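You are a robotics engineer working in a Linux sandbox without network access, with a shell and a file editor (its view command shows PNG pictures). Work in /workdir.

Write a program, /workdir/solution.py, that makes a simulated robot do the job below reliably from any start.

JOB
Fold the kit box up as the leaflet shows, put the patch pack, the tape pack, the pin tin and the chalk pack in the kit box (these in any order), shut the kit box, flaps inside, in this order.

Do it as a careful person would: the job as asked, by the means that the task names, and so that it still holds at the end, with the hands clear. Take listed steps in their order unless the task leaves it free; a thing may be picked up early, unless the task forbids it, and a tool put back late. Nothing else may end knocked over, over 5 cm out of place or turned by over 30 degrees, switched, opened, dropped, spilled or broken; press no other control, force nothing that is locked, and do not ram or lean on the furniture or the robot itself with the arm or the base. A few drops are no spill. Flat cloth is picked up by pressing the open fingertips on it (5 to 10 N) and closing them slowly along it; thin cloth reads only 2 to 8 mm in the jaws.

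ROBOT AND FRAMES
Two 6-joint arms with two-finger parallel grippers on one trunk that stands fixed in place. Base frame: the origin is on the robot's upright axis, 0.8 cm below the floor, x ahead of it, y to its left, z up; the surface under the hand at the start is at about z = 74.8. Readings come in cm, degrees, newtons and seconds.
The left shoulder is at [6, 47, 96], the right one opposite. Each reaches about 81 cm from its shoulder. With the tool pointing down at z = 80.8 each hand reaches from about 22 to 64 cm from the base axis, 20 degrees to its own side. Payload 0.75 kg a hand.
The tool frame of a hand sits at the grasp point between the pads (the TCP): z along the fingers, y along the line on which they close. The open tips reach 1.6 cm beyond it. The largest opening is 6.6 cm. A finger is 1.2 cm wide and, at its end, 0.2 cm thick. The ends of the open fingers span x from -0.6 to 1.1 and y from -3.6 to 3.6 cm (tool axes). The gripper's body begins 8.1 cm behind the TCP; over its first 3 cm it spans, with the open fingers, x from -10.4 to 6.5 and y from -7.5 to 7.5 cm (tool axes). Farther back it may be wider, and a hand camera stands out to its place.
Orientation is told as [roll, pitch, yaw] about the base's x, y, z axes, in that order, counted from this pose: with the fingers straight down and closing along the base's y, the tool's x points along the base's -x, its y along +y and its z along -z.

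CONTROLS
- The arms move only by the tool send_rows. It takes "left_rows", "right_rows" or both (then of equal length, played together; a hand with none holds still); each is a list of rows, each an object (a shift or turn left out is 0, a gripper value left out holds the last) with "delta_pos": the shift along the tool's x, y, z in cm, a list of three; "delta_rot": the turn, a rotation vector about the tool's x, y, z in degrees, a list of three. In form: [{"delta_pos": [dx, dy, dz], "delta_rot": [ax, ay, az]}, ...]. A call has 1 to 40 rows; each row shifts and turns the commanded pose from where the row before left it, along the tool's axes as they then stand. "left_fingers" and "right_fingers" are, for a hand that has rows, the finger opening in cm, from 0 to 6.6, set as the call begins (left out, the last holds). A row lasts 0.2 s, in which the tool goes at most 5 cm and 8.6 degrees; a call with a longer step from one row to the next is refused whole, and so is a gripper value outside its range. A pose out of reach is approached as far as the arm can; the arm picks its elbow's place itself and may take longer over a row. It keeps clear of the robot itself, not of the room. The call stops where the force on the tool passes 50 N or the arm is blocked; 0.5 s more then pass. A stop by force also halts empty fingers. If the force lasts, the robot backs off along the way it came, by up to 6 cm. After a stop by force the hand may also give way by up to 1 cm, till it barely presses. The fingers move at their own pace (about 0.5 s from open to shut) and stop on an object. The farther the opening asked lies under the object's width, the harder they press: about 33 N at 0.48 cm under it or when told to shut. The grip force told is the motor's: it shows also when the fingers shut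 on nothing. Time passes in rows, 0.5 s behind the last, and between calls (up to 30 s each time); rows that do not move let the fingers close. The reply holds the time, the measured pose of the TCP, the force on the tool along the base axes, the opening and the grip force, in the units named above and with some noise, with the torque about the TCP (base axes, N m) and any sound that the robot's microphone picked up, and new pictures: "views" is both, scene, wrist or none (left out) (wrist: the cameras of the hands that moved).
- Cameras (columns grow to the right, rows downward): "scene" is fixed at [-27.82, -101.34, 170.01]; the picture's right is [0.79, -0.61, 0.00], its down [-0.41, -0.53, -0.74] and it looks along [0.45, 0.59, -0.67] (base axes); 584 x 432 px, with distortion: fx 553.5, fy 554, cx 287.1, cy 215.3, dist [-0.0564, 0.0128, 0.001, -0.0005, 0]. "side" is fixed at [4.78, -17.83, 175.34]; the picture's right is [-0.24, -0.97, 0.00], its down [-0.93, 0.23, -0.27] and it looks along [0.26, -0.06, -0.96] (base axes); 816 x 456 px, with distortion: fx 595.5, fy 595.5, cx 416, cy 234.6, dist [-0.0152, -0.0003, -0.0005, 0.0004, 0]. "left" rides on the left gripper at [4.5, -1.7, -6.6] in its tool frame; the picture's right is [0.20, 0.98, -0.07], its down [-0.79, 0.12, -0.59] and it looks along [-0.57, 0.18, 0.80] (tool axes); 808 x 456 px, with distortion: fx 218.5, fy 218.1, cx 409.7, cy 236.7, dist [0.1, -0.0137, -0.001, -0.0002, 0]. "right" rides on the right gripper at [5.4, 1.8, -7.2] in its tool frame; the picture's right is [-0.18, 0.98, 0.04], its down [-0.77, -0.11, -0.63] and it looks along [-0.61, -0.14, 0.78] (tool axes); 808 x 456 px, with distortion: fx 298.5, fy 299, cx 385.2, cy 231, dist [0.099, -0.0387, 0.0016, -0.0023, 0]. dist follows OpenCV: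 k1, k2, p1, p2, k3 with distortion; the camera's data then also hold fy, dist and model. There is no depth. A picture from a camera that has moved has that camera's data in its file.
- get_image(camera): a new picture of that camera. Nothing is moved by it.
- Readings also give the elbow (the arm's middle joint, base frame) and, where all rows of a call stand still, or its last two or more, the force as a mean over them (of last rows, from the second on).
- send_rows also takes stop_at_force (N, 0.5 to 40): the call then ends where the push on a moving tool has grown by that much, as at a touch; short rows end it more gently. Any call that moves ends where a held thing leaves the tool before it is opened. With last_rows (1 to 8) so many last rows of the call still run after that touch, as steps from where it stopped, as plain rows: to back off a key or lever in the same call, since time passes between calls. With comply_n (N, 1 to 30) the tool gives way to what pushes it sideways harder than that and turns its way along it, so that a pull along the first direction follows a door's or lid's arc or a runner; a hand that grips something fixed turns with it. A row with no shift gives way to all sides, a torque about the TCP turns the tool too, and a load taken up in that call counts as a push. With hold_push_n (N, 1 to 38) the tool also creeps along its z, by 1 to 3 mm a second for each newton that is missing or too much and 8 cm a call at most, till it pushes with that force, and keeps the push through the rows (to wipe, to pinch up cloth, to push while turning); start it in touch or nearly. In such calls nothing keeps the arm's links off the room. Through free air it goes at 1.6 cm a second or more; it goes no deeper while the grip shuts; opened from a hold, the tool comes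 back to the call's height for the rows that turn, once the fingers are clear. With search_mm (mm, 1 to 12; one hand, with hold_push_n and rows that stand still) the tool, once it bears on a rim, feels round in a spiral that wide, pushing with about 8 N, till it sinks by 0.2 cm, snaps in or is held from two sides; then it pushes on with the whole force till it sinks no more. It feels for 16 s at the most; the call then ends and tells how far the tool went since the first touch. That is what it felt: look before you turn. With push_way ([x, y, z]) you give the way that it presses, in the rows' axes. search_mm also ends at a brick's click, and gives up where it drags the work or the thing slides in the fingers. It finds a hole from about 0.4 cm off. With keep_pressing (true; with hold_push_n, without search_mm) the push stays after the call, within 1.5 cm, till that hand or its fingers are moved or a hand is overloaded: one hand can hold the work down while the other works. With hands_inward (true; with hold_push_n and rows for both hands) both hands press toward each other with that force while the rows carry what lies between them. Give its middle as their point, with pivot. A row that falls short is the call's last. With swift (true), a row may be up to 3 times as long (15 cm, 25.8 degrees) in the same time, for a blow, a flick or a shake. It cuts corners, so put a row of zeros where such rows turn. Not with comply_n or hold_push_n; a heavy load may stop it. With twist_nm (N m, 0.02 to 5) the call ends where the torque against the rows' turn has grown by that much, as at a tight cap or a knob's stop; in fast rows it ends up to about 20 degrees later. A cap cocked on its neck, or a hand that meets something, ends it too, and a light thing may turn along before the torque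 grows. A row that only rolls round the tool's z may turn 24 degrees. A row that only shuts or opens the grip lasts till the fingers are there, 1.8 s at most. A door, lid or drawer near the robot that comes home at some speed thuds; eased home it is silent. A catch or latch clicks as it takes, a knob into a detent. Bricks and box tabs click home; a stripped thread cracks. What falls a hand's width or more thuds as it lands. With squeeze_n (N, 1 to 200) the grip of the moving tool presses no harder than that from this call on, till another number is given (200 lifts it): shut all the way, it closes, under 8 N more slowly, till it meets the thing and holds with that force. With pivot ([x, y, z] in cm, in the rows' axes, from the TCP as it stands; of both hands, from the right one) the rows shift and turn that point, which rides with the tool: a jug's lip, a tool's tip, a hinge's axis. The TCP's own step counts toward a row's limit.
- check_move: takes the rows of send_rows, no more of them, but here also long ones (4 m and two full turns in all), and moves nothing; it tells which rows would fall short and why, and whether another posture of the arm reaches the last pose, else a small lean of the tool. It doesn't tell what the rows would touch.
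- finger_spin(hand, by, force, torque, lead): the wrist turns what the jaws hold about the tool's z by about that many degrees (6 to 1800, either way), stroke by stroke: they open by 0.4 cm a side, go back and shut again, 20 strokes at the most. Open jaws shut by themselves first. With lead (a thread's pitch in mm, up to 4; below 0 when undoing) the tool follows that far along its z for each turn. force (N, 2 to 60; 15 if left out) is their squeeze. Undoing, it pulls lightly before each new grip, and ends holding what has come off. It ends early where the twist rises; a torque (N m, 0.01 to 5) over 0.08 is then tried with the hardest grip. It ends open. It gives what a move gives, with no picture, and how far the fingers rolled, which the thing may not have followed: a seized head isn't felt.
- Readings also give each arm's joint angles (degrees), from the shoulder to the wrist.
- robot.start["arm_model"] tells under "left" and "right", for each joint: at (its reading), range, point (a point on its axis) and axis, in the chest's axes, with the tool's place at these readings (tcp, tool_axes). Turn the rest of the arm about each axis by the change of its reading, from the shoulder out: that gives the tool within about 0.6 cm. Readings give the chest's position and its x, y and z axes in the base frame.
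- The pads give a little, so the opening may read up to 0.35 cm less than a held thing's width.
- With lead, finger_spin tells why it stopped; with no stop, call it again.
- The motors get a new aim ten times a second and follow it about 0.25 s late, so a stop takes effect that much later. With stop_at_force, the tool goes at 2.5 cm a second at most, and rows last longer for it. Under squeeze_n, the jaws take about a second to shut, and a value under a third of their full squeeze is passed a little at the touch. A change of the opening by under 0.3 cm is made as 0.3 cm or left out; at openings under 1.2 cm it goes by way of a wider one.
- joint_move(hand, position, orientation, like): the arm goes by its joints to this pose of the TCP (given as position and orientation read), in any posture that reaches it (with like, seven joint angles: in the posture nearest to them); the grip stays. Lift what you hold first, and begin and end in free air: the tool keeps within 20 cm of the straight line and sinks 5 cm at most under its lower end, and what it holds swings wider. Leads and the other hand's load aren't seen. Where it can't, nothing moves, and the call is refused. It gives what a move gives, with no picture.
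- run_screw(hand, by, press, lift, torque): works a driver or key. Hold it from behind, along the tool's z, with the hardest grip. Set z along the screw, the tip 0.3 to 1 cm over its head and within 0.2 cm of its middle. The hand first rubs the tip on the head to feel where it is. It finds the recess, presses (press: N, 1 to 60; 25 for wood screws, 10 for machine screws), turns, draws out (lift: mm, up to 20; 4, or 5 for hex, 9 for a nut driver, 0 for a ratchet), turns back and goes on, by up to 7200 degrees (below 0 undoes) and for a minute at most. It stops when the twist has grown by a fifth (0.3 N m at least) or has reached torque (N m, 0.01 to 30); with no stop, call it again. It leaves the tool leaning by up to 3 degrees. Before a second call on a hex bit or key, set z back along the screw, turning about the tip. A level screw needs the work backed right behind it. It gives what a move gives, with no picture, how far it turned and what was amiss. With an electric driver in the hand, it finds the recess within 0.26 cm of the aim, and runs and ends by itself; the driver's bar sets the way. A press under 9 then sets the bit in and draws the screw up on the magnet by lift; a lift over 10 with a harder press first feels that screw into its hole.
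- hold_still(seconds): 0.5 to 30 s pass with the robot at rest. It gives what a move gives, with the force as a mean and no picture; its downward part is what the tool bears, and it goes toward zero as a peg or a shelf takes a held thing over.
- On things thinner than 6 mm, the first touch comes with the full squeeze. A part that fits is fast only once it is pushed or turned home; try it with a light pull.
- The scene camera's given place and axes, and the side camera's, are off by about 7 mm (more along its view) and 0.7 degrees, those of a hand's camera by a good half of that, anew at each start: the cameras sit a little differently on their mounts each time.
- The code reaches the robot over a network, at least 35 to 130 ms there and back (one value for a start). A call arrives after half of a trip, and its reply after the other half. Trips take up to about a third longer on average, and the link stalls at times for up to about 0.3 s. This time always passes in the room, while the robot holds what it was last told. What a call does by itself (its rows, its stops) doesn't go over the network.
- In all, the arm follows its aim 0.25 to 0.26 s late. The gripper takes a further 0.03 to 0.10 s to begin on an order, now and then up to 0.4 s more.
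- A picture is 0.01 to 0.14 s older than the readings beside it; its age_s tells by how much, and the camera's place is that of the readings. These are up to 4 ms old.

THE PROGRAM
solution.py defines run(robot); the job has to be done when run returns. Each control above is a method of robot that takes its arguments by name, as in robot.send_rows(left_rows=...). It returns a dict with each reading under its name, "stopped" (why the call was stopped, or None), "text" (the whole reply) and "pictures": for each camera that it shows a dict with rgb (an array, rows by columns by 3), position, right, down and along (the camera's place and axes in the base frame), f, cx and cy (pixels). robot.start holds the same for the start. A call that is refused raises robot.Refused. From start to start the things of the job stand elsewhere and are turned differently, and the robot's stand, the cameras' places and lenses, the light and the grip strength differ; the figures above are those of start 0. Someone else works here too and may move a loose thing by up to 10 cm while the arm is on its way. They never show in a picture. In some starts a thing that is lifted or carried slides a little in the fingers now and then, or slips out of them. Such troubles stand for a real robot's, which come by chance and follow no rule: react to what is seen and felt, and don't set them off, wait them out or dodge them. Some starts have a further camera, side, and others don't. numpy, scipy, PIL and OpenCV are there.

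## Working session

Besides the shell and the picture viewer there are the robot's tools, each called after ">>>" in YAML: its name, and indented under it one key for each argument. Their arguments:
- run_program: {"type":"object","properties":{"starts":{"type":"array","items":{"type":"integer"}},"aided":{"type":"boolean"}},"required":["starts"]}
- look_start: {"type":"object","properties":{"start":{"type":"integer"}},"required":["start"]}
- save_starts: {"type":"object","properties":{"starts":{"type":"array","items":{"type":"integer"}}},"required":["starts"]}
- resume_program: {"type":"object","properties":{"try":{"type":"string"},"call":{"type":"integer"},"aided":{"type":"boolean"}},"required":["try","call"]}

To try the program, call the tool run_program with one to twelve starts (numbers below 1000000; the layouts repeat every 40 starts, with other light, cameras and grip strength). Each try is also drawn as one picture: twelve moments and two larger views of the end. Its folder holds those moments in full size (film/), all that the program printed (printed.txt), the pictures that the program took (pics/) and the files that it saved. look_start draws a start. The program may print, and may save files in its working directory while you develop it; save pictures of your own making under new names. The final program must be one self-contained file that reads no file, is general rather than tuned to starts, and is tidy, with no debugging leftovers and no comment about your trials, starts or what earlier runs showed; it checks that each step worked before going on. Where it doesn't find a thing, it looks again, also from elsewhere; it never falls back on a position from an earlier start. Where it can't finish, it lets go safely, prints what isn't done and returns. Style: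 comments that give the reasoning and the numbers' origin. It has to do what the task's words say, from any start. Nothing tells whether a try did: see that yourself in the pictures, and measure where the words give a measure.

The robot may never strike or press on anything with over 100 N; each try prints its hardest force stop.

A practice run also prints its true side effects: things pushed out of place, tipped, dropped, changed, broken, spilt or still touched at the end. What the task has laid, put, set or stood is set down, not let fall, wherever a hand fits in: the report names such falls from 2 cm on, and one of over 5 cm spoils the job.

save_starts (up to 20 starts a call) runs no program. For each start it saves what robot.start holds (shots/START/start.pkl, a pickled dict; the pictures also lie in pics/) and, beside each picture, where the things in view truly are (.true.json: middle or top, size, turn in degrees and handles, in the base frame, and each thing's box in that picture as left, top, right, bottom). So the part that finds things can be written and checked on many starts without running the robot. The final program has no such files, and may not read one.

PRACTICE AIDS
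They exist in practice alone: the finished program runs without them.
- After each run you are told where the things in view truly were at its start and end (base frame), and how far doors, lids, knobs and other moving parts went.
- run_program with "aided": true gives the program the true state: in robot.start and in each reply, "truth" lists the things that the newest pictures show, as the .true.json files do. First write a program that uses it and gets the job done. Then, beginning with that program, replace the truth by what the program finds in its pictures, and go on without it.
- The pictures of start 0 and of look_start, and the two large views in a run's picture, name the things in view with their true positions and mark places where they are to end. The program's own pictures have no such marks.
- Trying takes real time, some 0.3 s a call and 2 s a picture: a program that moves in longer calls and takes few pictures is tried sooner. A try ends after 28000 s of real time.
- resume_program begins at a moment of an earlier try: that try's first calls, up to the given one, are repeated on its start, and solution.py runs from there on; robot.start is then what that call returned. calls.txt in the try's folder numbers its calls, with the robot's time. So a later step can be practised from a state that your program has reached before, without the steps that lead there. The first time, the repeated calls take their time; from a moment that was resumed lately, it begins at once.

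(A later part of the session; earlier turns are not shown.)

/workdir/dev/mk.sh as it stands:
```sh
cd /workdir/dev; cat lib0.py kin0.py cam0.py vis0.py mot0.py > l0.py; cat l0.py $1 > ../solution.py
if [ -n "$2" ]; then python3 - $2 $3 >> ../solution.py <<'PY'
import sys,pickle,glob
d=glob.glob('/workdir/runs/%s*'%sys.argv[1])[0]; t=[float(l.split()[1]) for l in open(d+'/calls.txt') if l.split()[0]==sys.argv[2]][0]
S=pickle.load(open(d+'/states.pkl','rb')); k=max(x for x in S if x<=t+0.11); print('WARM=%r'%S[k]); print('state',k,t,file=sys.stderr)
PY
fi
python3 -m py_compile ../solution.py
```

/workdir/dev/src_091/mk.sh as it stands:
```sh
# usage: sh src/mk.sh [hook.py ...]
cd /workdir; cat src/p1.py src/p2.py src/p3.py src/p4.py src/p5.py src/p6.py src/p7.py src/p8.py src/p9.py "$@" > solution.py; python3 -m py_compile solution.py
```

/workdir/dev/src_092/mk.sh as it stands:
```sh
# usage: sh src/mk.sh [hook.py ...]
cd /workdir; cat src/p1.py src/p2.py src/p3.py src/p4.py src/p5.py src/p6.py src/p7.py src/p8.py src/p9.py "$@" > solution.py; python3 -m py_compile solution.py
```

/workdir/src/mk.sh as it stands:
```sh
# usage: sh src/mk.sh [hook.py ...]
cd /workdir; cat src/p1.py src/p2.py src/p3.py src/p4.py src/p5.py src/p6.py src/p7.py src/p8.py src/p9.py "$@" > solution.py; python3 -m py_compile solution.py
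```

```bash
cd /workdir; cat src/p2.py src/p4.py
```

```text
# ---------------------------------------------------------------- the box

CARD = 0.3   # thickness; every crease turns about the middle of it
WALL = 5.3   # height of all four walls

# A panel hangs on its parent by a crease that lies `at` cm from the middle in direction
# `out`. The outlines are the die-cut of the flat blank, measured in top views.
Panel = namedtuple("Panel", "parent out at width outline")


def die_cut():
    def mirrored(*half):
        return list(half) + [(-x, y) for x, y in half[::-1]]

    panels = {
        "floor": Panel(None, EY, 0, 0, mirrored((8.65, -8.16), (8.65, 8.16))),
        "front": Panel("floor", EY, 8.16, WALL, mirrored((8.7, 8.16), (8.7, 13.46))),
        "rim": Panel("front", EY, 13.46, 0.68, mirrored((8.4, 13.46), (8.4, 14.14))),
        "inner": Panel("rim", EY, 14.14, 5.06, mirrored((8.4, 14.14), (8.05, 19.2))),
        "back": Panel("floor", -EY, 8.16, WALL, mirrored((8.55, -13.45), (8.55, -8.16))),
        "lid": Panel("back", -EY, 13.45, 15.35, mirrored((8.2, -28.8), (8.2, -13.45))),
        "tuck": Panel("lid", -EY, 28.8, 4.5, mirrored((6.5, -33.3), (7.6, -28.8)))}
    ear = [(8.95, 7.85), (13.75, 7.85), (13.75, 11.9), (12.7, 13.8), (8.95, 13.8)]
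    wing = [(8.2, -14.1), (9.0, -14.4), (10.2, -15.4), (11.5, -17.1), (12.6, -19.0),
            (12.6, -26.4), (8.2, -28.1)]
    side = [(8.65, -7.85), (13.95, -7.85), (13.95, 7.85), (8.65, 7.85)]
    tab = [(3.1, 19.2), (6.4, 19.2), (6.3, 19.5), (3.2, 19.5)]
    for name, s in (("far", 1), ("near", -1)):
        wall = name + " side"
        panels[wall] = Panel("floor", s * EX, 8.65, WALL, np.multiply(side, (s, 1)))
        panels[name + " front ear"] = Panel(wall, EY, 7.81, 6.0, np.multiply(ear, (s, 1)))
        panels[name + " back ear"] = Panel(wall, -EY, 7.81, 6.0, np.multiply(ear, (s, -1)))
        panels[name + " wing"] = Panel("lid", s * EX, 8.2, 4.4, np.multiply(wing, (s, 1)))
        panels[name + " tab"] = Panel("inner", EY, 19.2, 0.3, np.multiply(tab, (s, 1)))
    return panels


PANELS = die_cut()


def hangs_on(name, creases):
    """Whether a panel moves with one of these creases."""
    return name is not None and (name in creases or hangs_on(PANELS[name].parent, creases))


def panel_sides(outline):
    """Start, end and outward normal of each side of a convex outline."""
    starts = np.column_stack([outline, np.zeros(len(outline))])
    ends = np.roll(starts, -1, axis=0)
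    normals = unit(np.cross(ends - starts, UP))
    outward = np.sign(np.sum(normals * (starts - starts.mean(axis=0)), axis=1))
    return starts, ends, normals * outward[:, None]


SIDES = [panel_sides(panel.outline) for panel in PANELS.values()]


def edge_samples(spacing=0.7):
    """Along both faces of every panel's rim: panel number, point, rim normal, face normal."""
    rows = []
    for number, sides in enumerate(SIDES):
        for start, end, normal in zip(*sides):
            count = round(norm(end - start) / spacing)
            for i, face in product(range(count), (1, -1)):
                point = start + (end - start) * (i + 0.5) / count + UP * CARD * (face > 0)
                rows.append((number, point, normal, UP * face))
    return [np.array(column) for column in zip(*rows)]


EDGE_PANEL, EDGE_POINT, EDGE_NORMAL, EDGE_FACE = edge_samples()


def panel_poses(angles):
    """For each panel, the pose that takes points of the flat blank into the box frame."""
    poses = {None: (np.zeros(3), np.eye(3))}
    for name, panel in PANELS.items():
        crease = panel.out * panel.at + UP * CARD / 2
        bend = turn([panel.out[1], -panel.out[0], 0], angles[name])
        point, axes = poses[panel.parent]
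        poses[name] = point + axes @ (crease - bend @ crease), axes @ bend
    del poses[None]
    return poses


def folded_edges(angles):
    """The edge samples of the folded card in the box frame: points, rim and face normals."""
    points, axes = (np.array(part)[EDGE_PANEL] for part in zip(*panel_poses(angles).values()))
    at, normal, face = (np.einsum("nij,nj->ni", axes, v) for v in (EDGE_POINT, EDGE_NORMAL, EDGE_FACE))
    return points + at, normal, face


def card_cloud(angles):
    """Points all over the folded card (rims, and two rings inside them), for clearances."""
    points = folded_edges(angles)[0]
    middles = np.array([points[EDGE_PANEL == n].mean(axis=0) for n in range(len(PANELS))])[EDGE_PANEL]
    return np.vstack([points[::4], (0.3 * middles + 0.7 * points)[::8], (0.7 * middles + 0.3 * points)[::16]])


def first_card_hit(angles, eye, points):
    """Where the rays from eye through points first meet card (1 = at the point, inf = never)."""
    first = np.full(len(points), np.inf)
    for (origin, axes), (starts, _, normals) in zip(panel_poses(angles).values(), SIDES):
        source, rays = (eye - origin) @ axes, (points - eye) @ axes
        t = (CARD / 2 - source[2]) / (rays[:, 2] + 1e-12)
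        inside = ((source + rays * t[:, None]) @ normals.T <= np.sum(starts * normals, axis=1)).all(axis=1)
        first = np.where(inside & (t > 0), np.minimum(first, t), first)
    return first


def place_pose(place, table):
    """Pose of the box frame for a place (x, y, turn) or an array of places."""
    place = np.asarray(place, float)
    point = place.copy()
    point[..., 2] = table
    return point, about(2, np.radians(place[..., 2]))


class Box:
    """What is known of the box: where it lies and how far each crease is bent."""

    def __init__(self, table):
        self.table = table
        self.place = None
        self.angles = dict.fromkeys(PANELS, 0.0)
        self.locked = False   # whether the inner wall's tabs have clicked and were pressed home

    def pose(self):
        return place_pose(self.place, self.table)

    def lid_angles(self):
        """The back wall's angle and the lid's, both counted from the table."""
        return np.cumsum([self.angles["back"], self.angles["lid"]])

    def to_world(self, pose):
        origin, axes = self.pose()
        return origin + axes @ pose[0], axes @ pose[1]

    def to_box(self, points):
        origin, axes = self.pose()
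        return (points - origin) @ axes


# ---------------------------------------------------------------- finding the box

def contours(view, box, among=slice(None)):
    """The edge samples at which a panel ends for this camera, their outward ways, and the eye."""
    numbers = np.arange(len(EDGE_POINT))[among]
    points, normals, faces = (part[among] for part in folded_edges(box.angles))
    eye = box.to_box(view.pose()[0])
    rays = unit(points - eye)
    outward = unit(np.cross(np.cross(normals, faces), rays))
    outward *= np.sign(np.sum(outward * (normals + faces), axis=1))[:, None]
    keep = np.sum(normals * rays, axis=1) * np.sum(faces * rays, axis=1) < 0
    return numbers[keep], points[keep], outward[keep], eye


def silhouette(view, box, among=slice(None)):
    """Those of the contours that have no card beside them."""
    numbers, points, outward, eye = contours(view, box, among)
    keep = np.isinf(first_card_hit(box.angles, eye, points + 0.55 * outward))
    return numbers[keep], points[keep], outward[keep]


def outline_contrast(view, pose, points, outward, width):
    """How much warmer the picture is just inside an outline than outside, for each box pose."""
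    inside, outside = (view.pixels(carried_by(pose, points + outward * way)) for way in (-width, width))
    fall = sample(view.marks["warmth"], inside) - sample(view.marks["warmth"], outside)
    return (sample(view.clear, inside) * sample(view.clear, outside) * np.clip(fall, -0.2, 0.5)).sum(axis=-1)


def search_place(views, box, reach, degrees, unsure=()):
    """Move the box to the place within reach that suits the pictures best, coarse to fine.

    Panels that hang on one of the `unsure` creases have no say.
    """
    sure = np.flatnonzero(np.array([not hangs_on(name, unsure) for name in PANELS])[EDGE_PANEL])
    while reach > 0.5:
        shifts = np.linspace(-reach, reach, 15)
        changes = np.array(list(product(shifts, shifts, np.linspace(-degrees, degrees, 17))))
        poses, among = place_pose(box.place + changes, box.table), sure[::3 if reach > 3 else 1]
        scores = sum(outline_contrast(view, poses, *silhouette(view, box, among)[1:], max(reach / 8, 0.25))
                     for view in views)
        box.place = box.place + changes[np.argmax(scores - norm(changes / (reach, reach, degrees)))]
        reach, degrees = reach / 4, degrees / 4


def agreement(view, box):
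    """Evidence for the box's shape: contours that show count for it, those that do not count against it.

    In front of other card, a contour shows only as a change of brightness.
    """
    _, points, outward, eye = contours(view, box)
    behind = (first_card_hit(box.angles, eye, points + 0.4 * outward) - 1) * norm(points - eye)
    across = points[:, None] + outward[:, None] * np.linspace(-0.3, 0.3, 5)[:, None]
    pixels = view.pixels(carried_by(box.pose(), across))
    warmth, shade = sample(view.marks["warmth"], pixels), sample(view.marks["shade"], pixels)
    change = np.minimum(np.ptp(shade, axis=1), 0.4)
    evidence = np.where(np.isinf(behind), np.clip(warmth[:, 0] - warmth[:, -1], change / 2, 0.4), change)
    on_mat = sample(np.uint8(view.marks["mat"]), pixels)[:, 0]
    telling = (behind > 0.7) & sample(view.clear, pixels).all(axis=1)
    # Rims that line up, as those of a panel seen edge-on do, share the one contour that shows.
    sights = np.hstack([unit(points - eye) * norm(eye), 0.4 * outward])[telling]
    crowding = np.maximum(0, 1 - cdist(sights, sights) / 0.7).sum(axis=1)
    return np.sum((evidence - 0.18 - 0.2 * on_mat)[telling] / crowding)


def match_edges(view, box, reach):
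    """Across the expected outline, find the steepest fall of warmth within `reach` degrees."""
    numbers, points, outward = silhouette(view, box)
    expected = view.pixels(carried_by(box.pose(), points))
    rim = np.cross(outward, points - box.to_box(view.pose()[0]))
    across = unit(view.pixels(carried_by(box.pose(), points + unit(rim) * 0.05)) - expected)[:, ::-1] * (-1, 1)
    pixels = np.radians(reach) * view.focal[0]
    steps = np.arange(-round(pixels) - 1.5, round(pixels) + 1.6, 0.5)
    lines = expected[:, None] + across[:, None] * steps[:, None]
    profile = sample(view.marks["warmth"], lines)
    fall = (profile[:, :-4] - profile[:, 4:]) * sample(view.clear, lines)[:, 2:-2]
    best = (fall * (1 - 0.4 * (steps[2:-2] / pixels) ** 2))[:, 1:-1].argmax(axis=1)
    before, peak, after = (fall[np.arange(len(best)), best + i] for i in range(3))
    found = steps[best + 3] + 0.25 * np.clip((before - after) / np.minimum(before - 2 * peak + after, -1e-6), -2, 2)
    good = (peak > 0.12) & (np.minimum(before, after) > 0) & (np.abs(found) < pixels - 0.3)
    return numbers[good], (expected + across * found[:, None])[good], across[good]


def fit_edges(views, box, apply, spread, reaches):
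    """Adjust some unknowns, of the given prior spread, till the model's outline lies on the seen one.

    Returns the share of the outline in view that then has an edge within 1.5 pixels.
    """
    x = np.zeros(len(spread))

    def misses(values):
        apply(values * spread)
        points = carried_by(box.pose(), folded_edges(box.angles)[0])
        return np.concatenate([np.sum((view.pixels(points[numbers]) - seen) * across, axis=1)
                               for view, (numbers, seen, across) in zip(views, matches)])

    for reach in reaches:
        matches = [match_edges(view, box, reach) for view in views]
        miss = misses(x)
        slopes = np.column_stack([(misses(x + step) - miss) / 0.01 for step in np.eye(len(x)) * 0.01])
        change, noise = np.zeros(len(x)), reach * 1.2   # pixels; wrong matches lie farther off
        for _ in range(4):
            weighted = slopes.T / (noise ** 2 + (miss + slopes @ change) ** 2) / 4
            change = -np.linalg.solve(weighted @ slopes + np.eye(len(x)), weighted @ miss + x)
        x += change
        miss = misses(x)
    in_view = sum(sample(view.clear, view.pixels(carried_by(box.pose(), silhouette(view, box)[1]))).sum()
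                  for view in views)
    return np.sum(np.abs(miss) < 1.5) / max(in_view, 60)


def calibrate(views, box, arms):
    """The flat blank is the target for the joints' zero errors, the camera mounts and the table."""
    place, table, before = box.place, box.table, [(arm, arm.offset, arm.mount) for arm in arms]

    def apply(x):
        box.place, box.table = place + x[:3], table + x[3]
        for (arm, offset, mount), values in zip(before, x[4:].reshape(-1, 12)):
            arm.offset = offset + np.radians(values[:6])
            arm.mount = mount[0] + values[6:9], turn(values[9:], 1) @ mount[1]

    # The spreads follow the robot's data sheet: wrist errors of a few degrees, mounts 4 mm off.
    per_arm = [1.2, 0.6, 0.6, 2.5, 2.5, 2.5] + [0.3] * 3 + [0.4] * 3
    return fit_edges(views, box, apply, np.array([3, 3, 6, 1] + per_arm * len(before)),
                     (7, 6, 5, 4, 3, 2, 1.3, 0.8, 0.6))


def outline_score(views, box, width=0.25):
    return sum(outline_contrast(view, box.pose(), *silhouette(view, box)[1:], width) for view in views)


def seems_moved(view, box):
    """Whether a view shows the box clearly better at some other place than at the known one."""
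    here, score = box.place, outline_score([view], box, 0.6)
    outline = view.pixels(carried_by(box.pose(), silhouette(view, box)[1]))
    in_view = sample(view.clear, outline).sum()
    if score > 0.22 * in_view or in_view < 20:
        return False
    search_place([view], box, 12, 30)
    better = outline_score([view], box, 0.6) > 2 * score + 12 and norm((box.place - here) * (1, 1, 0.2)) > 1.5
    box.place = here
    return better


def refit(views, box, creases=()):
    """Fit the box's place and some creases that are roughly known; returns the share that fits."""
    place, angles = box.place, dict(box.angles)

    def apply(x):
        box.place = place + x[:3]
        box.angles.update({name: angles[name] + change for name, change in zip(creases, x[3:])})

    return fit_edges(views, box, apply, np.array([0.7, 0.7, 2] + [3] * len(creases)), (3, 2, 1.3, 0.8, 0.6))


def track(views, box, scans, reach):
    """Find the box's place, then the best of each scan's combinations of angles, and refit them all."""
    creases = [name for scan in scans for name in scan]
    creases += [name for name in PANELS if hangs_on(name, ["back"]) and box.angles[name] > 15 and name not in creases]
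    search_place(views, box, reach, 3 + 3 * reach, [name for scan in scans for name in scan if np.ptp(scan[name]) > 45])
    for scan in scans:
        scores, expected = {}, np.array([box.angles[name] for name in scan])
        for angles in product(*scan.values()):   # a hidden panel keeps the angle that is expected
            box.angles.update(zip(scan, angles))
            scores[angles] = sum(agreement(view, box) for view in views) - 0.03 * np.abs(angles - expected).sum()
        box.angles.update(zip(scan, max(scores, key=scores.get)))
    return refit(views, box, creases)


# ---------------------------------------------------------------- finding the things, mapping the table

# Usual length and width; each varies by some percent. All four are about 2 cm high.
SIZES = {"patch pack": (5.5, 5.5), "tape pack": (7.8, 3.9), "chalk pack": (5.2, 3.8), "pin tin": (4.7, 4.7)}
TIN_LABEL = 0.72   # diameter of the label over that of the tin
MAP_LOW, MAP_HIGH = np.array([0, -85]), np.array([90, 65])


class Thing(namedtuple("Thing", "middle heading length width")):
    """A pack or the tin as it lies: the middle of its underside, and the way of its length."""

    @property
    def radius(self):
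        return np.hypot(self.length, self.width) / 2

    def cloud(self):
        local = np.array(list(product(np.linspace(-0.5, 0.5, 8), np.linspace(-0.5, 0.5, 6), (0.2, 1.8))))
        return carried_by((self.middle, turn(UP, self.heading)), local * (self.length, self.width, 1))


def map_grid(cell, height):
    x, y = np.meshgrid(*(np.arange(low, high, cell) for low, high in zip(MAP_LOW, MAP_HIGH)), indexing="ij")
    return np.dstack([x, y, np.full_like(x, height, float)])


def votes(views, names, cell, heights):
    """For each mark and map cell, the share of the views that show it there at all heights.

    Steep views count most. Where no view reaches, the share is 0.
    """
    grids = [np.float32(map_grid(cell, height)) for height in heights]
    marked, seen = dict.fromkeys(names, 0.0), 0.03
    for view in views:
        pixels = [np.float32(view.pixels(grid)) for grid in grids]
        sight = np.float32(view.pose()[0]) - grids[0]
        weight = (sight[..., 2] / norm(sight)) ** 4 * np.all([sample(view.clear, p) for p in pixels], axis=0)
        seen = seen + weight
        for name in names:
            marked[name] += weight * np.all([sample(np.uint8(view.marks[name]), p) for p in pixels], axis=0)
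    return {name: marked[name] / seen for name in names}


def blobs(mask, cell):
    """Map points of each blob in a mask, and of each pair of them: a label parts a pack in two."""
    labels, _ = ndimage.label(ndimage.binary_opening(ndimage.binary_closing(mask)))
    parts = [np.float32(MAP_LOW + (np.argwhere(labels[window] == number) + [w.start for w in window]) * cell)
             for number, window in enumerate(ndimage.find_objects(labels), start=1)]
    parts = [part for part in parts if len(part) * cell ** 2 > 1.5]
    return parts + [np.vstack(pair) for pair in combinations(parts, 2) if norm(pair[0][0] - pair[1][0]) < 9]


def find_things(views, expected, level, walls, within, cell=0.2):
    """For each name in `expected`, the blob of its colour that is most like it and nearest.

    A spot belongs to a pack's footprint where its colour shows both near the bottom and
    at the top, which takes the side faces out of slanting views. Card in the shade can be
    as orange as the chalk pack, but nothing lies where the box has its `walls`.
    """
    shares = votes(views, list(product(list(SIZES)[:3], range(3))), cell, [level + 1.8, level + 0.6])
    shares.update(votes(views, [("pin tin", 0), ("pin tin", 1), "mat"], cell, [level + 2.1]))
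    circle = about(2, np.linspace(0, 2 * np.pi, 24, endpoint=False))[:, :2, 0]
    candidates, found = [], {}
    for name in expected:
        (length, width), tin = SIZES[name], name == "pin tin"
        for mark, points in [(m, blob) for m in range(3 - tin) for blob in blobs(shares[name, m] > 0.5, cell)]:
            middle, sides, heading = cv2.minAreaRect(points)
            filled = cv2.contourArea(cv2.convexHull(points)) / np.prod(sides)
            long, short = (np.sort(sides)[::-1] + cell / 2) / (TIN_LABEL if tin else 1)
            thing = Thing(np.append(middle, level), heading + 90 * (sides[0] < sides[1]), long, short)
            away = norm(thing.middle - expected[name])
            # Round a pack there is the mat, and round the label the tin, which is just as green.
            ring = (middle + circle * (2.1 if tin else thing.radius + 0.7) - MAP_LOW) / cell
            not_green = 1 - ndimage.map_coordinates(shares["mat"], ring.T, order=1).mean()
            cost = (1.2 * (abs(np.log(long / length)) + abs(np.log(short / width))) + 0.05 * (mark != 1)
                    + 2 * abs(filled - (0.82 if tin else 0.93)) + not_green * (0.8 if tin else 0.2)
                    + min(away / 70, 0.6) + 2 - norm(walls - middle).min(initial=2))
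            if cost < 1 and away < within:
                candidates.append((cost, name, thing))
    for _, name, thing in sorted(candidates, key=lambda candidate: candidate[0]):
        if name not in found and all(norm(thing.middle - taken.middle) > 2.5 for taken in found.values()):
            found[name] = thing
    return found


def platform_gap(points):
    """Distance to the slab that carries the arms (x under 18, z 77 to 84, from check_move).

    The robot keeps its command clear of it, and that of a pressing hand lies 2 cm below the hand.
    """
    ahead, off_level = points[..., 0] - 18.7, np.abs(points[..., 2] - 81.5) - 4.5
    return np.where((ahead > 0) & (off_level > 0), np.hypot(ahead, off_level), np.maximum(ahead, off_level))


class Room:
    """The table's outline, and the distance to whatever stands on it besides the job's things."""

    def __init__(self, views, box, things):
        self.table = box.table
        ground = map_grid(1, box.table)
        share = votes(views, ["mat"], 0.5, [box.table])["mat"]
        share = ndimage.minimum_filter(ndimage.median_filter(share, 3), 2)[::2, ::2]
        from_above = first_card_hit(box.angles, UP * 999, box.to_box(ground).reshape(-1, 3))
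        taken = np.isfinite(from_above).reshape(share.shape)
        for points in [carried_by(box.pose(), card_cloud(box.angles))] + [t.cloud() for t in things]:
            taken |= cKDTree(points).query(ground)[0] < 1.7
        labels, _ = ndimage.label(ndimage.binary_opening((share > 0.5) | taken, iterations=2))
        open_mat = (labels == np.bincount(labels[taken]).argmax()) & ~taken

        # The table's edges and the leaflet's foot all run the same two ways.
        slope = np.gradient(ndimage.gaussian_filter(np.maximum(share, taken), 1.5))
        telling = ~ndimage.binary_dilation(taken, iterations=3) & (ground[..., 0] > 22)
        self.axes = turn(UP, np.angle(np.sum(telling * (slope[0] + 1j * slope[1]) ** 4), deg=True) / 4)[:, :2]
        along = ground[open_mat] @ self.axes
        self.low, self.high = np.percentile(along, [0.2, 99.8], axis=0)

        blocked = (share < 0.35) & ~taken & (self.inside(ground) > 2.5) & (ground[..., 0] > 20)
        behind_things = ndimage.binary_dilation(taken, iterations=2)   # mat that they merely hide
        labels, count = ndimage.label(blocked & (~behind_things | ndimage.binary_opening(blocked, np.ones((3, 3)))))
        behind_box = box.to_world((np.zeros(3), np.eye(3)))[0] + self.axes[:, 0] * 30
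        leaflet = np.bincount(labels[(labels > 0) & (norm(ground - behind_box) < 20)], minlength=1).argmax()
        solid = np.zeros(share.shape + (45,), bool)
        for number in range(1, count + 1):
            spot = labels == number
            if number == leaflet:   # 27 cm tall, leaning back by 36 degrees
                for z in range(28):
                    solid[..., z] |= ndimage.shift(spot, self.axes[:2, 0] * 0.7 * z, order=0)
            else:                   # its height is not seen: take it for as tall as it is broad
                solid[spot, :min(round(1.2 * np.sqrt(spot.sum())), 13)] = True
        self.distance = np.float32(ndimage.distance_transform_edt(~solid) - ndimage.distance_transform_edt(solid))

    def inside(self, points):
        """How far points lie inside the table's edges."""
        along = points @ self.axes
        return np.minimum(along - self.low, self.high - along).min(axis=-1)

    def gap(self, points):
        cells = np.moveaxis(points - np.append(MAP_LOW, self.table), -1, 0)
        standing = ndimage.map_coordinates(self.distance, cells, order=1, mode="nearest") - 0.5
        return np.minimum(standing, platform_gap(points))
```

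```bash
cd /workdir; cat dev/hook.py; cat dev/warm.py; ls runs | tail -30; du -sh runs; nproc
```

```text
# ======== dev hook
import pickle, time, zlib, base64, os, traceback
np.set_printoptions(precision=1, suppress=True, linewidth=200)
USE_TRUTH = globals().get('USE_TRUTH', False)
VERBOSE = globals().get('VERBOSE', ())
WARM = globals().get('WARM')
FINE = globals().get('FINE', ())
STOP_AFTER = globals().get('STOP_AFTER')
_print = print
def print(*a):
    with open('log.txt', 'a') as f: _print(*a, file=f)
    if str(a[0]).startswith(('Stopped', 'The ', 'sim ', 'Crash')): _print(*[str(x)[:420 if str(a[0]) == 'Crash' else 130] for x in a])
TN = {'front': 'front wall', 'rim': 'wall top', 'inner': 'inner wall', 'back': 'back wall', 'lid': 'lid', 'tuck': 'lid flap'}
for a, b in (('far', 'left'), ('near', 'right')):
    TN.update({a + ' side': b + ' side', a + ' front ear': b + ' front ear', a + ' back ear': b + ' back ear', a + ' wing': b + ' lid wing'})
def short(n): return ''.join(w[0] for w in n.split()) if ' ' in n else n[:2]
TRUTH, LOG, LAST = {}, {}, {}
def true_angles(): return {n: TRUTH['kit box ' + t]['now'] for n, t in TN.items() if 'kit box ' + t in TRUTH}
def dump(kind, data):
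    for name in ['log.pkl'] + ['state.pkl'] * (kind == 'state'):
        with open(name, 'ab') as f: pickle.dump((kind, data), f)
def packed_views(views):
    return [dict({k: v for k, v in w.__dict__.items() if k in ('q', 'focal', 'centre')}, arm=w.arm.hand, rgb=cv2.imencode('.png', w.rgb)[1], clear=cv2.imencode('.png', w.clear)[1]) for w in views]
def arms_state(job): return {h: (a.offset, a.mount, list(a.mat_colours)) for h, a in job.drive.arms.items()}
_take = Drive.take
def take(self, reply):
    _take(self, reply); TRUTH.update({t['name']: dict(t, t=reply['t']) for t in reply.get('truth') or []})
    for l in reply['text'].split('\n'):
        if l.startswith('heard'): print('   [%d] %s' % (reply['t'], l))
        if 'out of reach' in l: print('   [%d] %s' % (reply['t'], l[:600]), *[(h[0], np.degrees(self.joints(h)).round(), 'aim', np.degrees(self.arms[h].q).round()) for h in HANDS])
Drive.take = take
def peek(job):
    if 'truth' in job.drive.robot.start or TRUTH:
        for cam in [c for c in ('side', 'scene') if c in LOG.get('cams', ('scene',))][:2 if job.left_to_do and any(v in job.left_to_do[0].name for v in FINE) else 1]:
            r = job.drive.robot.get_image(camera=cam)
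            TRUTH.update({t['name']: dict(t, t=job.drive.reply['t']) for t in r.get('truth') or []})
def changed():
    A = true_angles(); s = ' '.join('%s=%d' % (short(n), v) for n, v in A.items() if abs(v - LAST.get(n, 0)) > 2.5)
    LAST.update({n: v for n, v in A.items() if abs(v - LAST.get(n, 0)) > 2.5}); return s
_move, _wait = Drive.move_both, Drive.wait
def report(d, tag, hands):
    job = LOG['job']
    if job.left_to_do and job.pilot.at_work:
        if any(v in job.left_to_do[0].name for v in VERBOSE): peek(job)
        B = job.box.pose()[1]
        print('     ', tag, *['%s %s e%s F%s w%.2f/%d t%.1f' % (h[0], job.box.to_box(d.at(h)[0]), (d.at(h)[0] - d.aim(h)[0]) @ B, np.round(np.array(d.reply[h + '_wrist_force']) @ B).astype(int), d.opening(h), d.reply[h + '_gripper_force'], np.degrees(np.arcsin(d.at(h)[1][2, 1]))) for h in hands], changed())
def move_both(self, paths, *a, **k):
    n = len(next(iter(paths.values()))); fine = LOG['job'].left_to_do and any(v in LOG['job'].left_to_do[0].name for v in FINE) and n < 9
    for part in [{h: p[i:i + 1] for h, p in paths.items()} for i in range(n)] if fine and n else [paths]:
        _move(self, part, *a, **k); LOG['hands'] = list(paths); report(self, 'm', paths)
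def wait(self, s): _wait(self, s); report(self, 'w', LOG['hands'])
Drive.move_both, Drive.wait = move_both, wait
_track = track
def track(views, box, scans, reach):
    job = LOG['job']; before = (box.place.copy(), dict(box.angles), box.table); creases = [n for s in scans for n in s]
    if reach < 3:
        peek(job)
        dump('look', dict(views=packed_views(views), arms=arms_state(job), before=before, creases=creases, truth=dict(TRUTH), t=job.drive.reply['t'], step=job.left_to_do[0].name if job.left_to_do else 'end', things={n: tuple(t) for n, t in job.scene.things.items()}))
    A = true_angles(); share = _track(views, box, scans, reach)
    fresh = lambda n: '' if TRUTH['kit box ' + TN[n]]['t'] > job.drive.reply['t'] - 12 else '?'
    print('   [%d] look%s %.2f %s d%s' % (job.drive.reply['t'], '' if reach < 3 else reach, share, box.place, box.place - before[0]), *['%s=%d%s' % (short(n), box.angles[n], '(%d%s)' % (A[n], fresh(n)) if n in A else '') for n in creases], '|', *[c for c in changed().split() if c.split('=')[0] not in map(short, creases)])
    return share
_find = Scene.find
def find(self, views, *a, **k):
    job = LOG['job']; before = {n: tuple(t) for n, t in self.things.items()}; r = _find(self, views, *a, **k)
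    print('   find', a, k, r, *[(n[:2], t.middle[:2], round(t.heading), round(float(t.length), 1), round(float(t.width), 1), 'd', (t.middle - before[n][0])[:2] if n in before else None) for n, t in self.things.items() if a and n == a[0]])
    if 1: dump('find', dict(args=(a, k), views=packed_views(views), arms=arms_state(job), before=(self.box.place.copy(), dict(self.box.angles), self.box.table), things=before, truth=dict(TRUTH), t=job.drive.reply['t']))
    return r
Scene.find = find
_cal = calibrate
def calibrate(*a):
    r = _cal(*a); print('   calibrate %.2f' % r); return r
_was = seems_moved
def seems_moved(view, box):
    job = LOG['job']; dump('near', dict(views=packed_views([view]), arms=arms_state(job), before=(box.place.copy(), dict(box.angles), box.table), truth=dict(TRUTH), t=job.drive.reply['t'], step=job.left_to_do[0].name))
    return _was(view, box)
def save_state(job):
    S = job.scene; room = dict(S.room.__dict__); room['distance'] = np.packbits(room['distance'] <= 0), room['distance'].shape
    dump('state', dict(t=job.drive.reply['t'], left=[x.name for x in job.left_to_do], name=job.left_to_do[0].name, arms={h: a.__dict__ for h, a in job.drive.arms.items()}, box=S.box.__dict__, things={n: tuple(t) for n, t in S.things.items()}, packed={n: tuple(t) for n, t in S.packed.items()}, room=room, cams=LOG['cams'], reply={k: v for k, v in job.drive.reply.items() if k not in ('pictures', 'truth')}))
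def load_scene(S, W):
    S.box.__dict__.update(W['box']); S.things = {n: Thing(*t) for n, t in W['things'].items()}
    S.packed = {n: Thing(*t) for n, t in W['packed'].items()}; S.room = Room.__new__(Room); S.room.__dict__.update(W['room']); bits, shape = S.room.distance; solid = np.unpackbits(bits)[:np.prod(shape)].reshape(shape) > 0
    S.room.distance = np.float32(ndimage.distance_transform_edt(~solid) - ndimage.distance_transform_edt(solid))
_carry = Job.carry_out
def carry_out(self, step):
    save_state(self); _carry(self, step)
    if STOP_AFTER and STOP_AFTER in step.name: self.left_to_do.pop(0); save_state(self); raise GeneratorExit('dev stop')
Job.carry_out = carry_out
_init = Job.__init__
def init(self, robot):
    LOG['job'] = self; LOG['cams'] = list(robot.start.get('pictures') or ())
    if not WARM or robot.start['t'] < 1: return _init(self, robot)
    W = min(pickle.loads(zlib.decompress(base64.b64decode(WARM))), key=lambda w: sum(norm(np.subtract(w['reply'][h + '_position'], robot.start[h + '_position'])) for h in HANDS)); LOG['cams'] = W['cams']
    Arm.__init__ = lambda s, hand, reply: s.__dict__.update({'shut': False, **W['arms'][hand]})
    _init(self, robot); self.drive.reply = W['reply']; load_scene(self.scene, W); self.left_to_do = STEPS[[s.name for s in STEPS].index(W['name']):] if type(W['left']) is int else [s for n in W['left'] for s in STEPS if s.name == n]
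    def survey(): self.planner = Planner(self.scene, self.left_to_do)
    self.survey = survey
Job.__init__ = init
_job_run = Job.run
def job_run(self):
    try: _job_run(self)
    except Setback: raise
    except Exception: print(traceback.format_exc()); print('Crash', traceback.format_exc()[-400:]); raise
Job.run = job_run
_run = run
def run(robot):
    t0 = time.time()
    try: _run(robot)
    except GeneratorExit as e: print(e)
    except Exception: print(traceback.format_exc()); print('Crash', traceback.format_exc()[-400:])
    print('sim %d real %d' % (LOG['job'].drive.reply['t'], time.time() - t0))
# usage: python3 dev/warm.py RUN[,RUN..] "step substring" ['VERBOSE=("x",)' ...]  -> writes /tmp/o.py, builds, prints call numbers
import sys, pickle, zlib, base64, os
def records(run):
    p=f'/workdir/runs/{run}/log.pkl'
    with open(p if os.path.exists(p) else p.replace('log.pkl','state.pkl'),'rb') as f:
        while True:
            try: yield pickle.load(f)
            except EOFError: return
if __name__=='__main__':
    all_=[]
    for run in sys.argv[1].split(','):
        run,_,name=run.partition(':'); name=name or sys.argv[2]
        W=[d for k,d in records(run) if k=='state' and name in d['name']][0]; all_.append(W)
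        calls=[l.split() for l in open(f'/workdir/runs/{run}/calls.txt') if l[0].isdigit()]
        n=[int(c[0]) for c in calls if c[3]!='get_image' and float(c[1])<=W['t']+0.15][-1]
        print(run,'call',n,'t',W['t'],W['name'])
    open('/tmp/o.py','w').write('\n'.join(sys.argv[3:])+'\nWARM=%r\n'%base64.b64encode(zlib.compress(pickle.dumps(all_),9)))
    os.system('sh /workdir/src/mk.sh /tmp/o.py dev/hook.py')
091_start142
091_start156
091_start158
091_start160
091_start171
091_start174
091_start177
091_start185
091_start193
092_start125
092_start136
092_start142
092_start156
092_start158
092_start160
092_start171
092_start185
092_start186
092_start193
093_start201
093_start202
093_start203
093_start204
093_start206
093_start207
093_start208
093_start209
093_start210
093_start212
094_start212
9.3G	runs
2
```

```bash
cd /workdir; cat dev/lg.sh dev/sm.sh dev/sb.sh; for r in 202 204; do echo == $r; sh dev/lg.sh 093_start$r "bringing" "shutting" | cut -c1-210 | head -32; done; grep -h "^sim" runs/093*/printed.txt
```

```text
# sh dev/lg.sh RUN "from" "to"  -> compact log section
awk "/^$3/{if(p)exit} /^$2/{p=1} p" /workdir/runs/$1/log.txt | sed 's/^ *//; s/  */ /g; s/\[ /[/g; s/ \]/]/g; s/-0\.\([] ]\)/0\1/g; s/\.\([] ]\)/\1/g; s/\([^0-9]\)0\./\1./g' | cut -c1-170
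# sh dev/sm.sh RUN ["from" ["to"]] -> log without the moves
sh /workdir/dev/lg.sh $1 "${2:- *[a-z]}" "${3:-zzz}" | grep -v -E '^[mw] [lr] \[' | sed 's/np.float64//g; s/array//g; s/folding up the //; s/turning in the //; s/ |$//; s/ | $//' | cut -c1-150
# sh dev/sb.sh RUNGLOB -> setbacks of each run with the look after
for r in /workdir/runs/$1; do echo == $(basename $r); awk '/^[a-z]/{step=$0} /^  [a-z]/ && !/moving the box|setting the/{print step ": " $0; f=1} f&&/look|find/{print; f=0}' $r/log.txt | sed 's/  */ /g; s/the move was stopped in//; s/(the readings.*//; s/; the commanded.*//; s/the force on the tool passed its limit//' | cut -c1-130 | head -${2:-14}; done
== 202
bringing the lid's wings inside
moving the box to [34.0, -10.0, -22.5]
the box seems to have been moved
m l [-8.7 .1 10.9] e[-.1 .1 -.1] F[0 0 -3] w3.59/0 t.9 
[2126] look .68 [36.5 4.1 -16.8] d[0 0 -.2] ba=41(39) li=3(5) tu=105(103) fw=64(63) nw=64(63) |
moving the box to [34.0, -10.0, -22.5]
m l [-8.6 .2 3.1] e[0 .2 -.2] F[-3 1 1] w3.59/0 t.9 
m l [-8.5 -.1 3.2] e[.1 -.1 -.1] F[-3 2 1] w.19/33 t.5 
m l [-8.5 0 3.3] e[.1 0 0] F[-5 4 2] w.19/32 t.6 ns=90
m l [-8.4 -.1 3.3] e[.2 -.1 0] F[1 0 0] w2.19/0 t.1 
m l [-8.7 0 8.9] e[-.1 0 -.1] F[0 0 -3] w2.19/0 t.8 
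[2158] look .61 [34.2 -9.9 -22] d[.2 .1 .5] |
m r [6.4 7.7 6.3] e[-.1 .1 -.1] F[0 0 2] w.00/0 t31.5 
m r [6.4 7.6 5.7] e[-.1 0 0] F[0 0 2] w.00/0 t31.5 
m r [6.4 7.5 5.6] e[-.1 -.1 -.1] F[1 1 13] w.00/0 t31.6 
m l [-9.5 -19.8 19.2] e[-.2 -.1 -.1] F[-4 8 0] w4.00/0 t19.8 
m l [-9.4 -19.5 13.1] e[-.1 .2 -.2] F[-5 9 0] w4.00/0 t19.7 
m l [-9.2 -19.7 13.1] e[0 0 -.2] F[-1 1 0] w.19/18 t19.7 
m l [-9.9 -3.7 16.4] e[-.3 -.5 .7] F[5 -5 1] w.24/16 t-6.0 li=9 nw=60
m r [6.6 7.8 7.5] e[.1 .2 .3] F[2 3 -2] w.00/0 t31.2 
m r [9.8 -3.7 15] e[-.1 -.1 .2] F[4 5 -2] w.00/0 t31.3 ba=88
m l [-8.6 -3.2 15.8] e[-.1 -.1 0] F[-3 1 3] w.24/16 t-2.0 r [9.1 -4.3 14.5] e[.9 -.7 -.3] F[7 2 -3] w.00/0 t30.9 li=17 fw=88 nw=74
m l [-8.3 3.7 12.9] e[-.5 -2 3] F[-2 -5 22] w.38/17 t7.0 r [7.4 5 9.9] e[-.8 .4 .3] F[0 -4 2] w.00/0 t31.8 li=39 fw=98 nw=83
m l [-7.8 4.1 12.5] e[-.3 -1.5 2.5] F[-1 -2 18] w.27/15 t12.0 r [6.9 5.3 10.4] e[-1.3 .7 .9] F[0 -4 8] w.00/0 t32.2 fw=71 nw=80
m l [-8.5 -3.1 15.8] e[-.1 0 0] F[-4 4 1] w.22/16 t-1.2 r [8.3 -3.6 14.8] e[.1 0 0] F[4 4 0] w.00/0 t31.4 li=31 fw=59 nw=61
a wing stands on its side wall
m l [-8.5 -3 15.7] e[0 0 0] F[-2 1 0] w2.21/0 t-1.1 
m l [-8.7 -3.2 17.7] e[-.2 -.1 -.1] F[0 0 -4] w2.21/0 t-1.5 
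m r [8.3 -3.7 16.7] e[.1 -.1 -.1] F[0 1 -3] w.00/0 t31.2 li=17
[2241] look .16 [32.7 -8.8 -39.4] d[-1.5 1.2 -17.4] ba=83(41) li=90(17) tu=103(103) fw=64(59) nw=68(61) |
[2258] look .15 [33 -9 -40.1] d[-1.2 1 -18.2] ba=84(41?) li=90(17) tu=103(103) fw=68(59) nw=68(61) |
[2258] look6 .60 [36.6 -12.5 -44.9] d[2.4 -2.6 -22.9] ba=42(41?) li=16(17) tu=105(103) fw=62(59) nw=61(61) |
== 204
bringing the lid's wings inside
moving the box to [36.0, -10.0, -22.5]
m r [-8.8 .2 3] e[-.2 .2 -.3] F[0 1 1] w3.62/0 t.6 
m r [-8.9 0 2.9] e[-.3 0 -.4] F[-4 -4 0] w.20/33 t1.1 
m r [-8.7 0 3.3] e[-.1 0 0] F[0 0 1] w.18/33 t.7 
m r [-8.6 -.1 3.2] e[0 -.1 -.1] F[0 0 2] w2.18/0 t.8 
m r [-8.5 0 8.9] e[.1 0 -.1] F[0 1 -2] w2.18/0 t.6 
[2210] look .71 [36 -10.1 -22.4] d[0 -.1 .1] |
m r [6.6 7.7 6.4] e[.1 .1 0] F[1 1 2] w.00/25 t31.4 
m r [6.5 7.6 5.6] e[0 0 -.1] F[1 1 2] w.00/25 t31.5 
m r [6.5 7.6 5.5] e[0 0 -.2] F[0 1 10] w.00/24 t31.6 
m r [6.5 7.5 5.5] e[0 -.1 -.2] F[-2 -2 12] w.00/25 t31.5 
m l [-9.4 -19.1 19.6] e[-.1 -.1 -.3] F[-5 7 -1] w3.91/0 t19.5 
m l [-9.4 -18.9 13.8] e[-.1 .1 -.1] F[-5 8 0] w3.91/0 t19.2 
m l [-9.3 -19 13.9] e[0 0 0] F[-4 4 -1] w.20/30 t19.3 
m l [-9.9 -3.7 16.4] e[-.2 -.4 .6] F[6 -5 1] w.23/17 t-6.4 li=9 nw=60
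m r [6.4 7.5 7.3] e[-.1 -.1 .1] F[2 4 -3] w.00/25 t31.3 
m r [9.8 -3.5 14.9] e[-.1 .1 .1] F[5 5 -1] w.00/25 t31.4 ba=89
m l [-8.7 -3 15.6] e[-.2 0 -.1] F[-6 4 3] w.23/17 t-2.6 r [9 -4.2 14.6] e[.8 -.6 -.2] F[7 3 0] w.00/25 t31.1 li=19 fw=86 nw=76
m l [-8.6 3.8 12.5] e[-.8 -1.9 2.5] F[-3 -3 20] w.25/16 t6.9 r [6.5 5.3 9.6] e[-1.7 .6 0] F[-3 -7 1] w.00/25 t31.8 li=39 fw=83 nw=81
m l [-8.1 4.3 11.6] e[-.6 -1.4 1.6] F[-1 -2 14] w.23/15 t12.1 r [5.8 5.7 10.2] e[-2.4 1.1 .6] F[-3 -3 5] w.00/25 t32.3 tu=80 nw=74
m l [-8.5 -2.8 15.8] e[0 .2 0] F[-5 4 0] w.22/15 t-1.2 r [8.2 -3.6 14.7] e[0 0 -.1] F[5 6 0] w.00/25 t31.7 ri=88 li=30 fw=52 nw=57
a wing stands on its side wall
m l [-8.6 -2.9 15.8] e[-.1 .1 0] F[-4 2 0] w2.21/0 t-1.2 
m l [-8.6 -3.1 17.7] e[-.1 0 -.1] F[1 -1 -3] w2.21/0 t-1.2 
m r [8.3 -3.7 16.8] e[.1 -.1 0] F[1 2 -2] w.00/26 t31.7 
[2282] look .08 [34.4 -9.7 -36.5] d[-1.6 .4 -14.1] ba=37(41) li=90(17) tu=95(80) fw=79(52) nw=68(57) |
[2301] look .24 [38.7 -13.1 -44.2] d[2.7 -3.1 -21.9] ba=91(41) li=88(17) tu=96(80) fw=58(52) nw=87(57) |
[2301] look6 .66 [38.4 -13.8 -49] d[2.4 -3.8 -26.7] ba=42(41) li=16(17) tu=83(80) fw=54(52) nw=59(57) |
[2301] look13 .26 [31.2 -20 -49.2] d[-4.7 -9.9 -26.9] ba=65(41) li=23(17) tu=92(80) fw=87(52) nw=58(57) |
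moving the box to [36.0, -10.0, -22.5]
m r [8.6 .1 3.2] e[0 .1 -.1] F[1 0 2] w3.49/0 t-.5 
sim 2461 real 2381
sim 2834 real 2533
sim 2466 real 2344
sim 2520 real 2440
sim 3342 real 2856
sim 2695 real 2498
sim 2429 real 2209
sim 2398 real 2193
sim 2443 real 2140
sim 385 real 256
```

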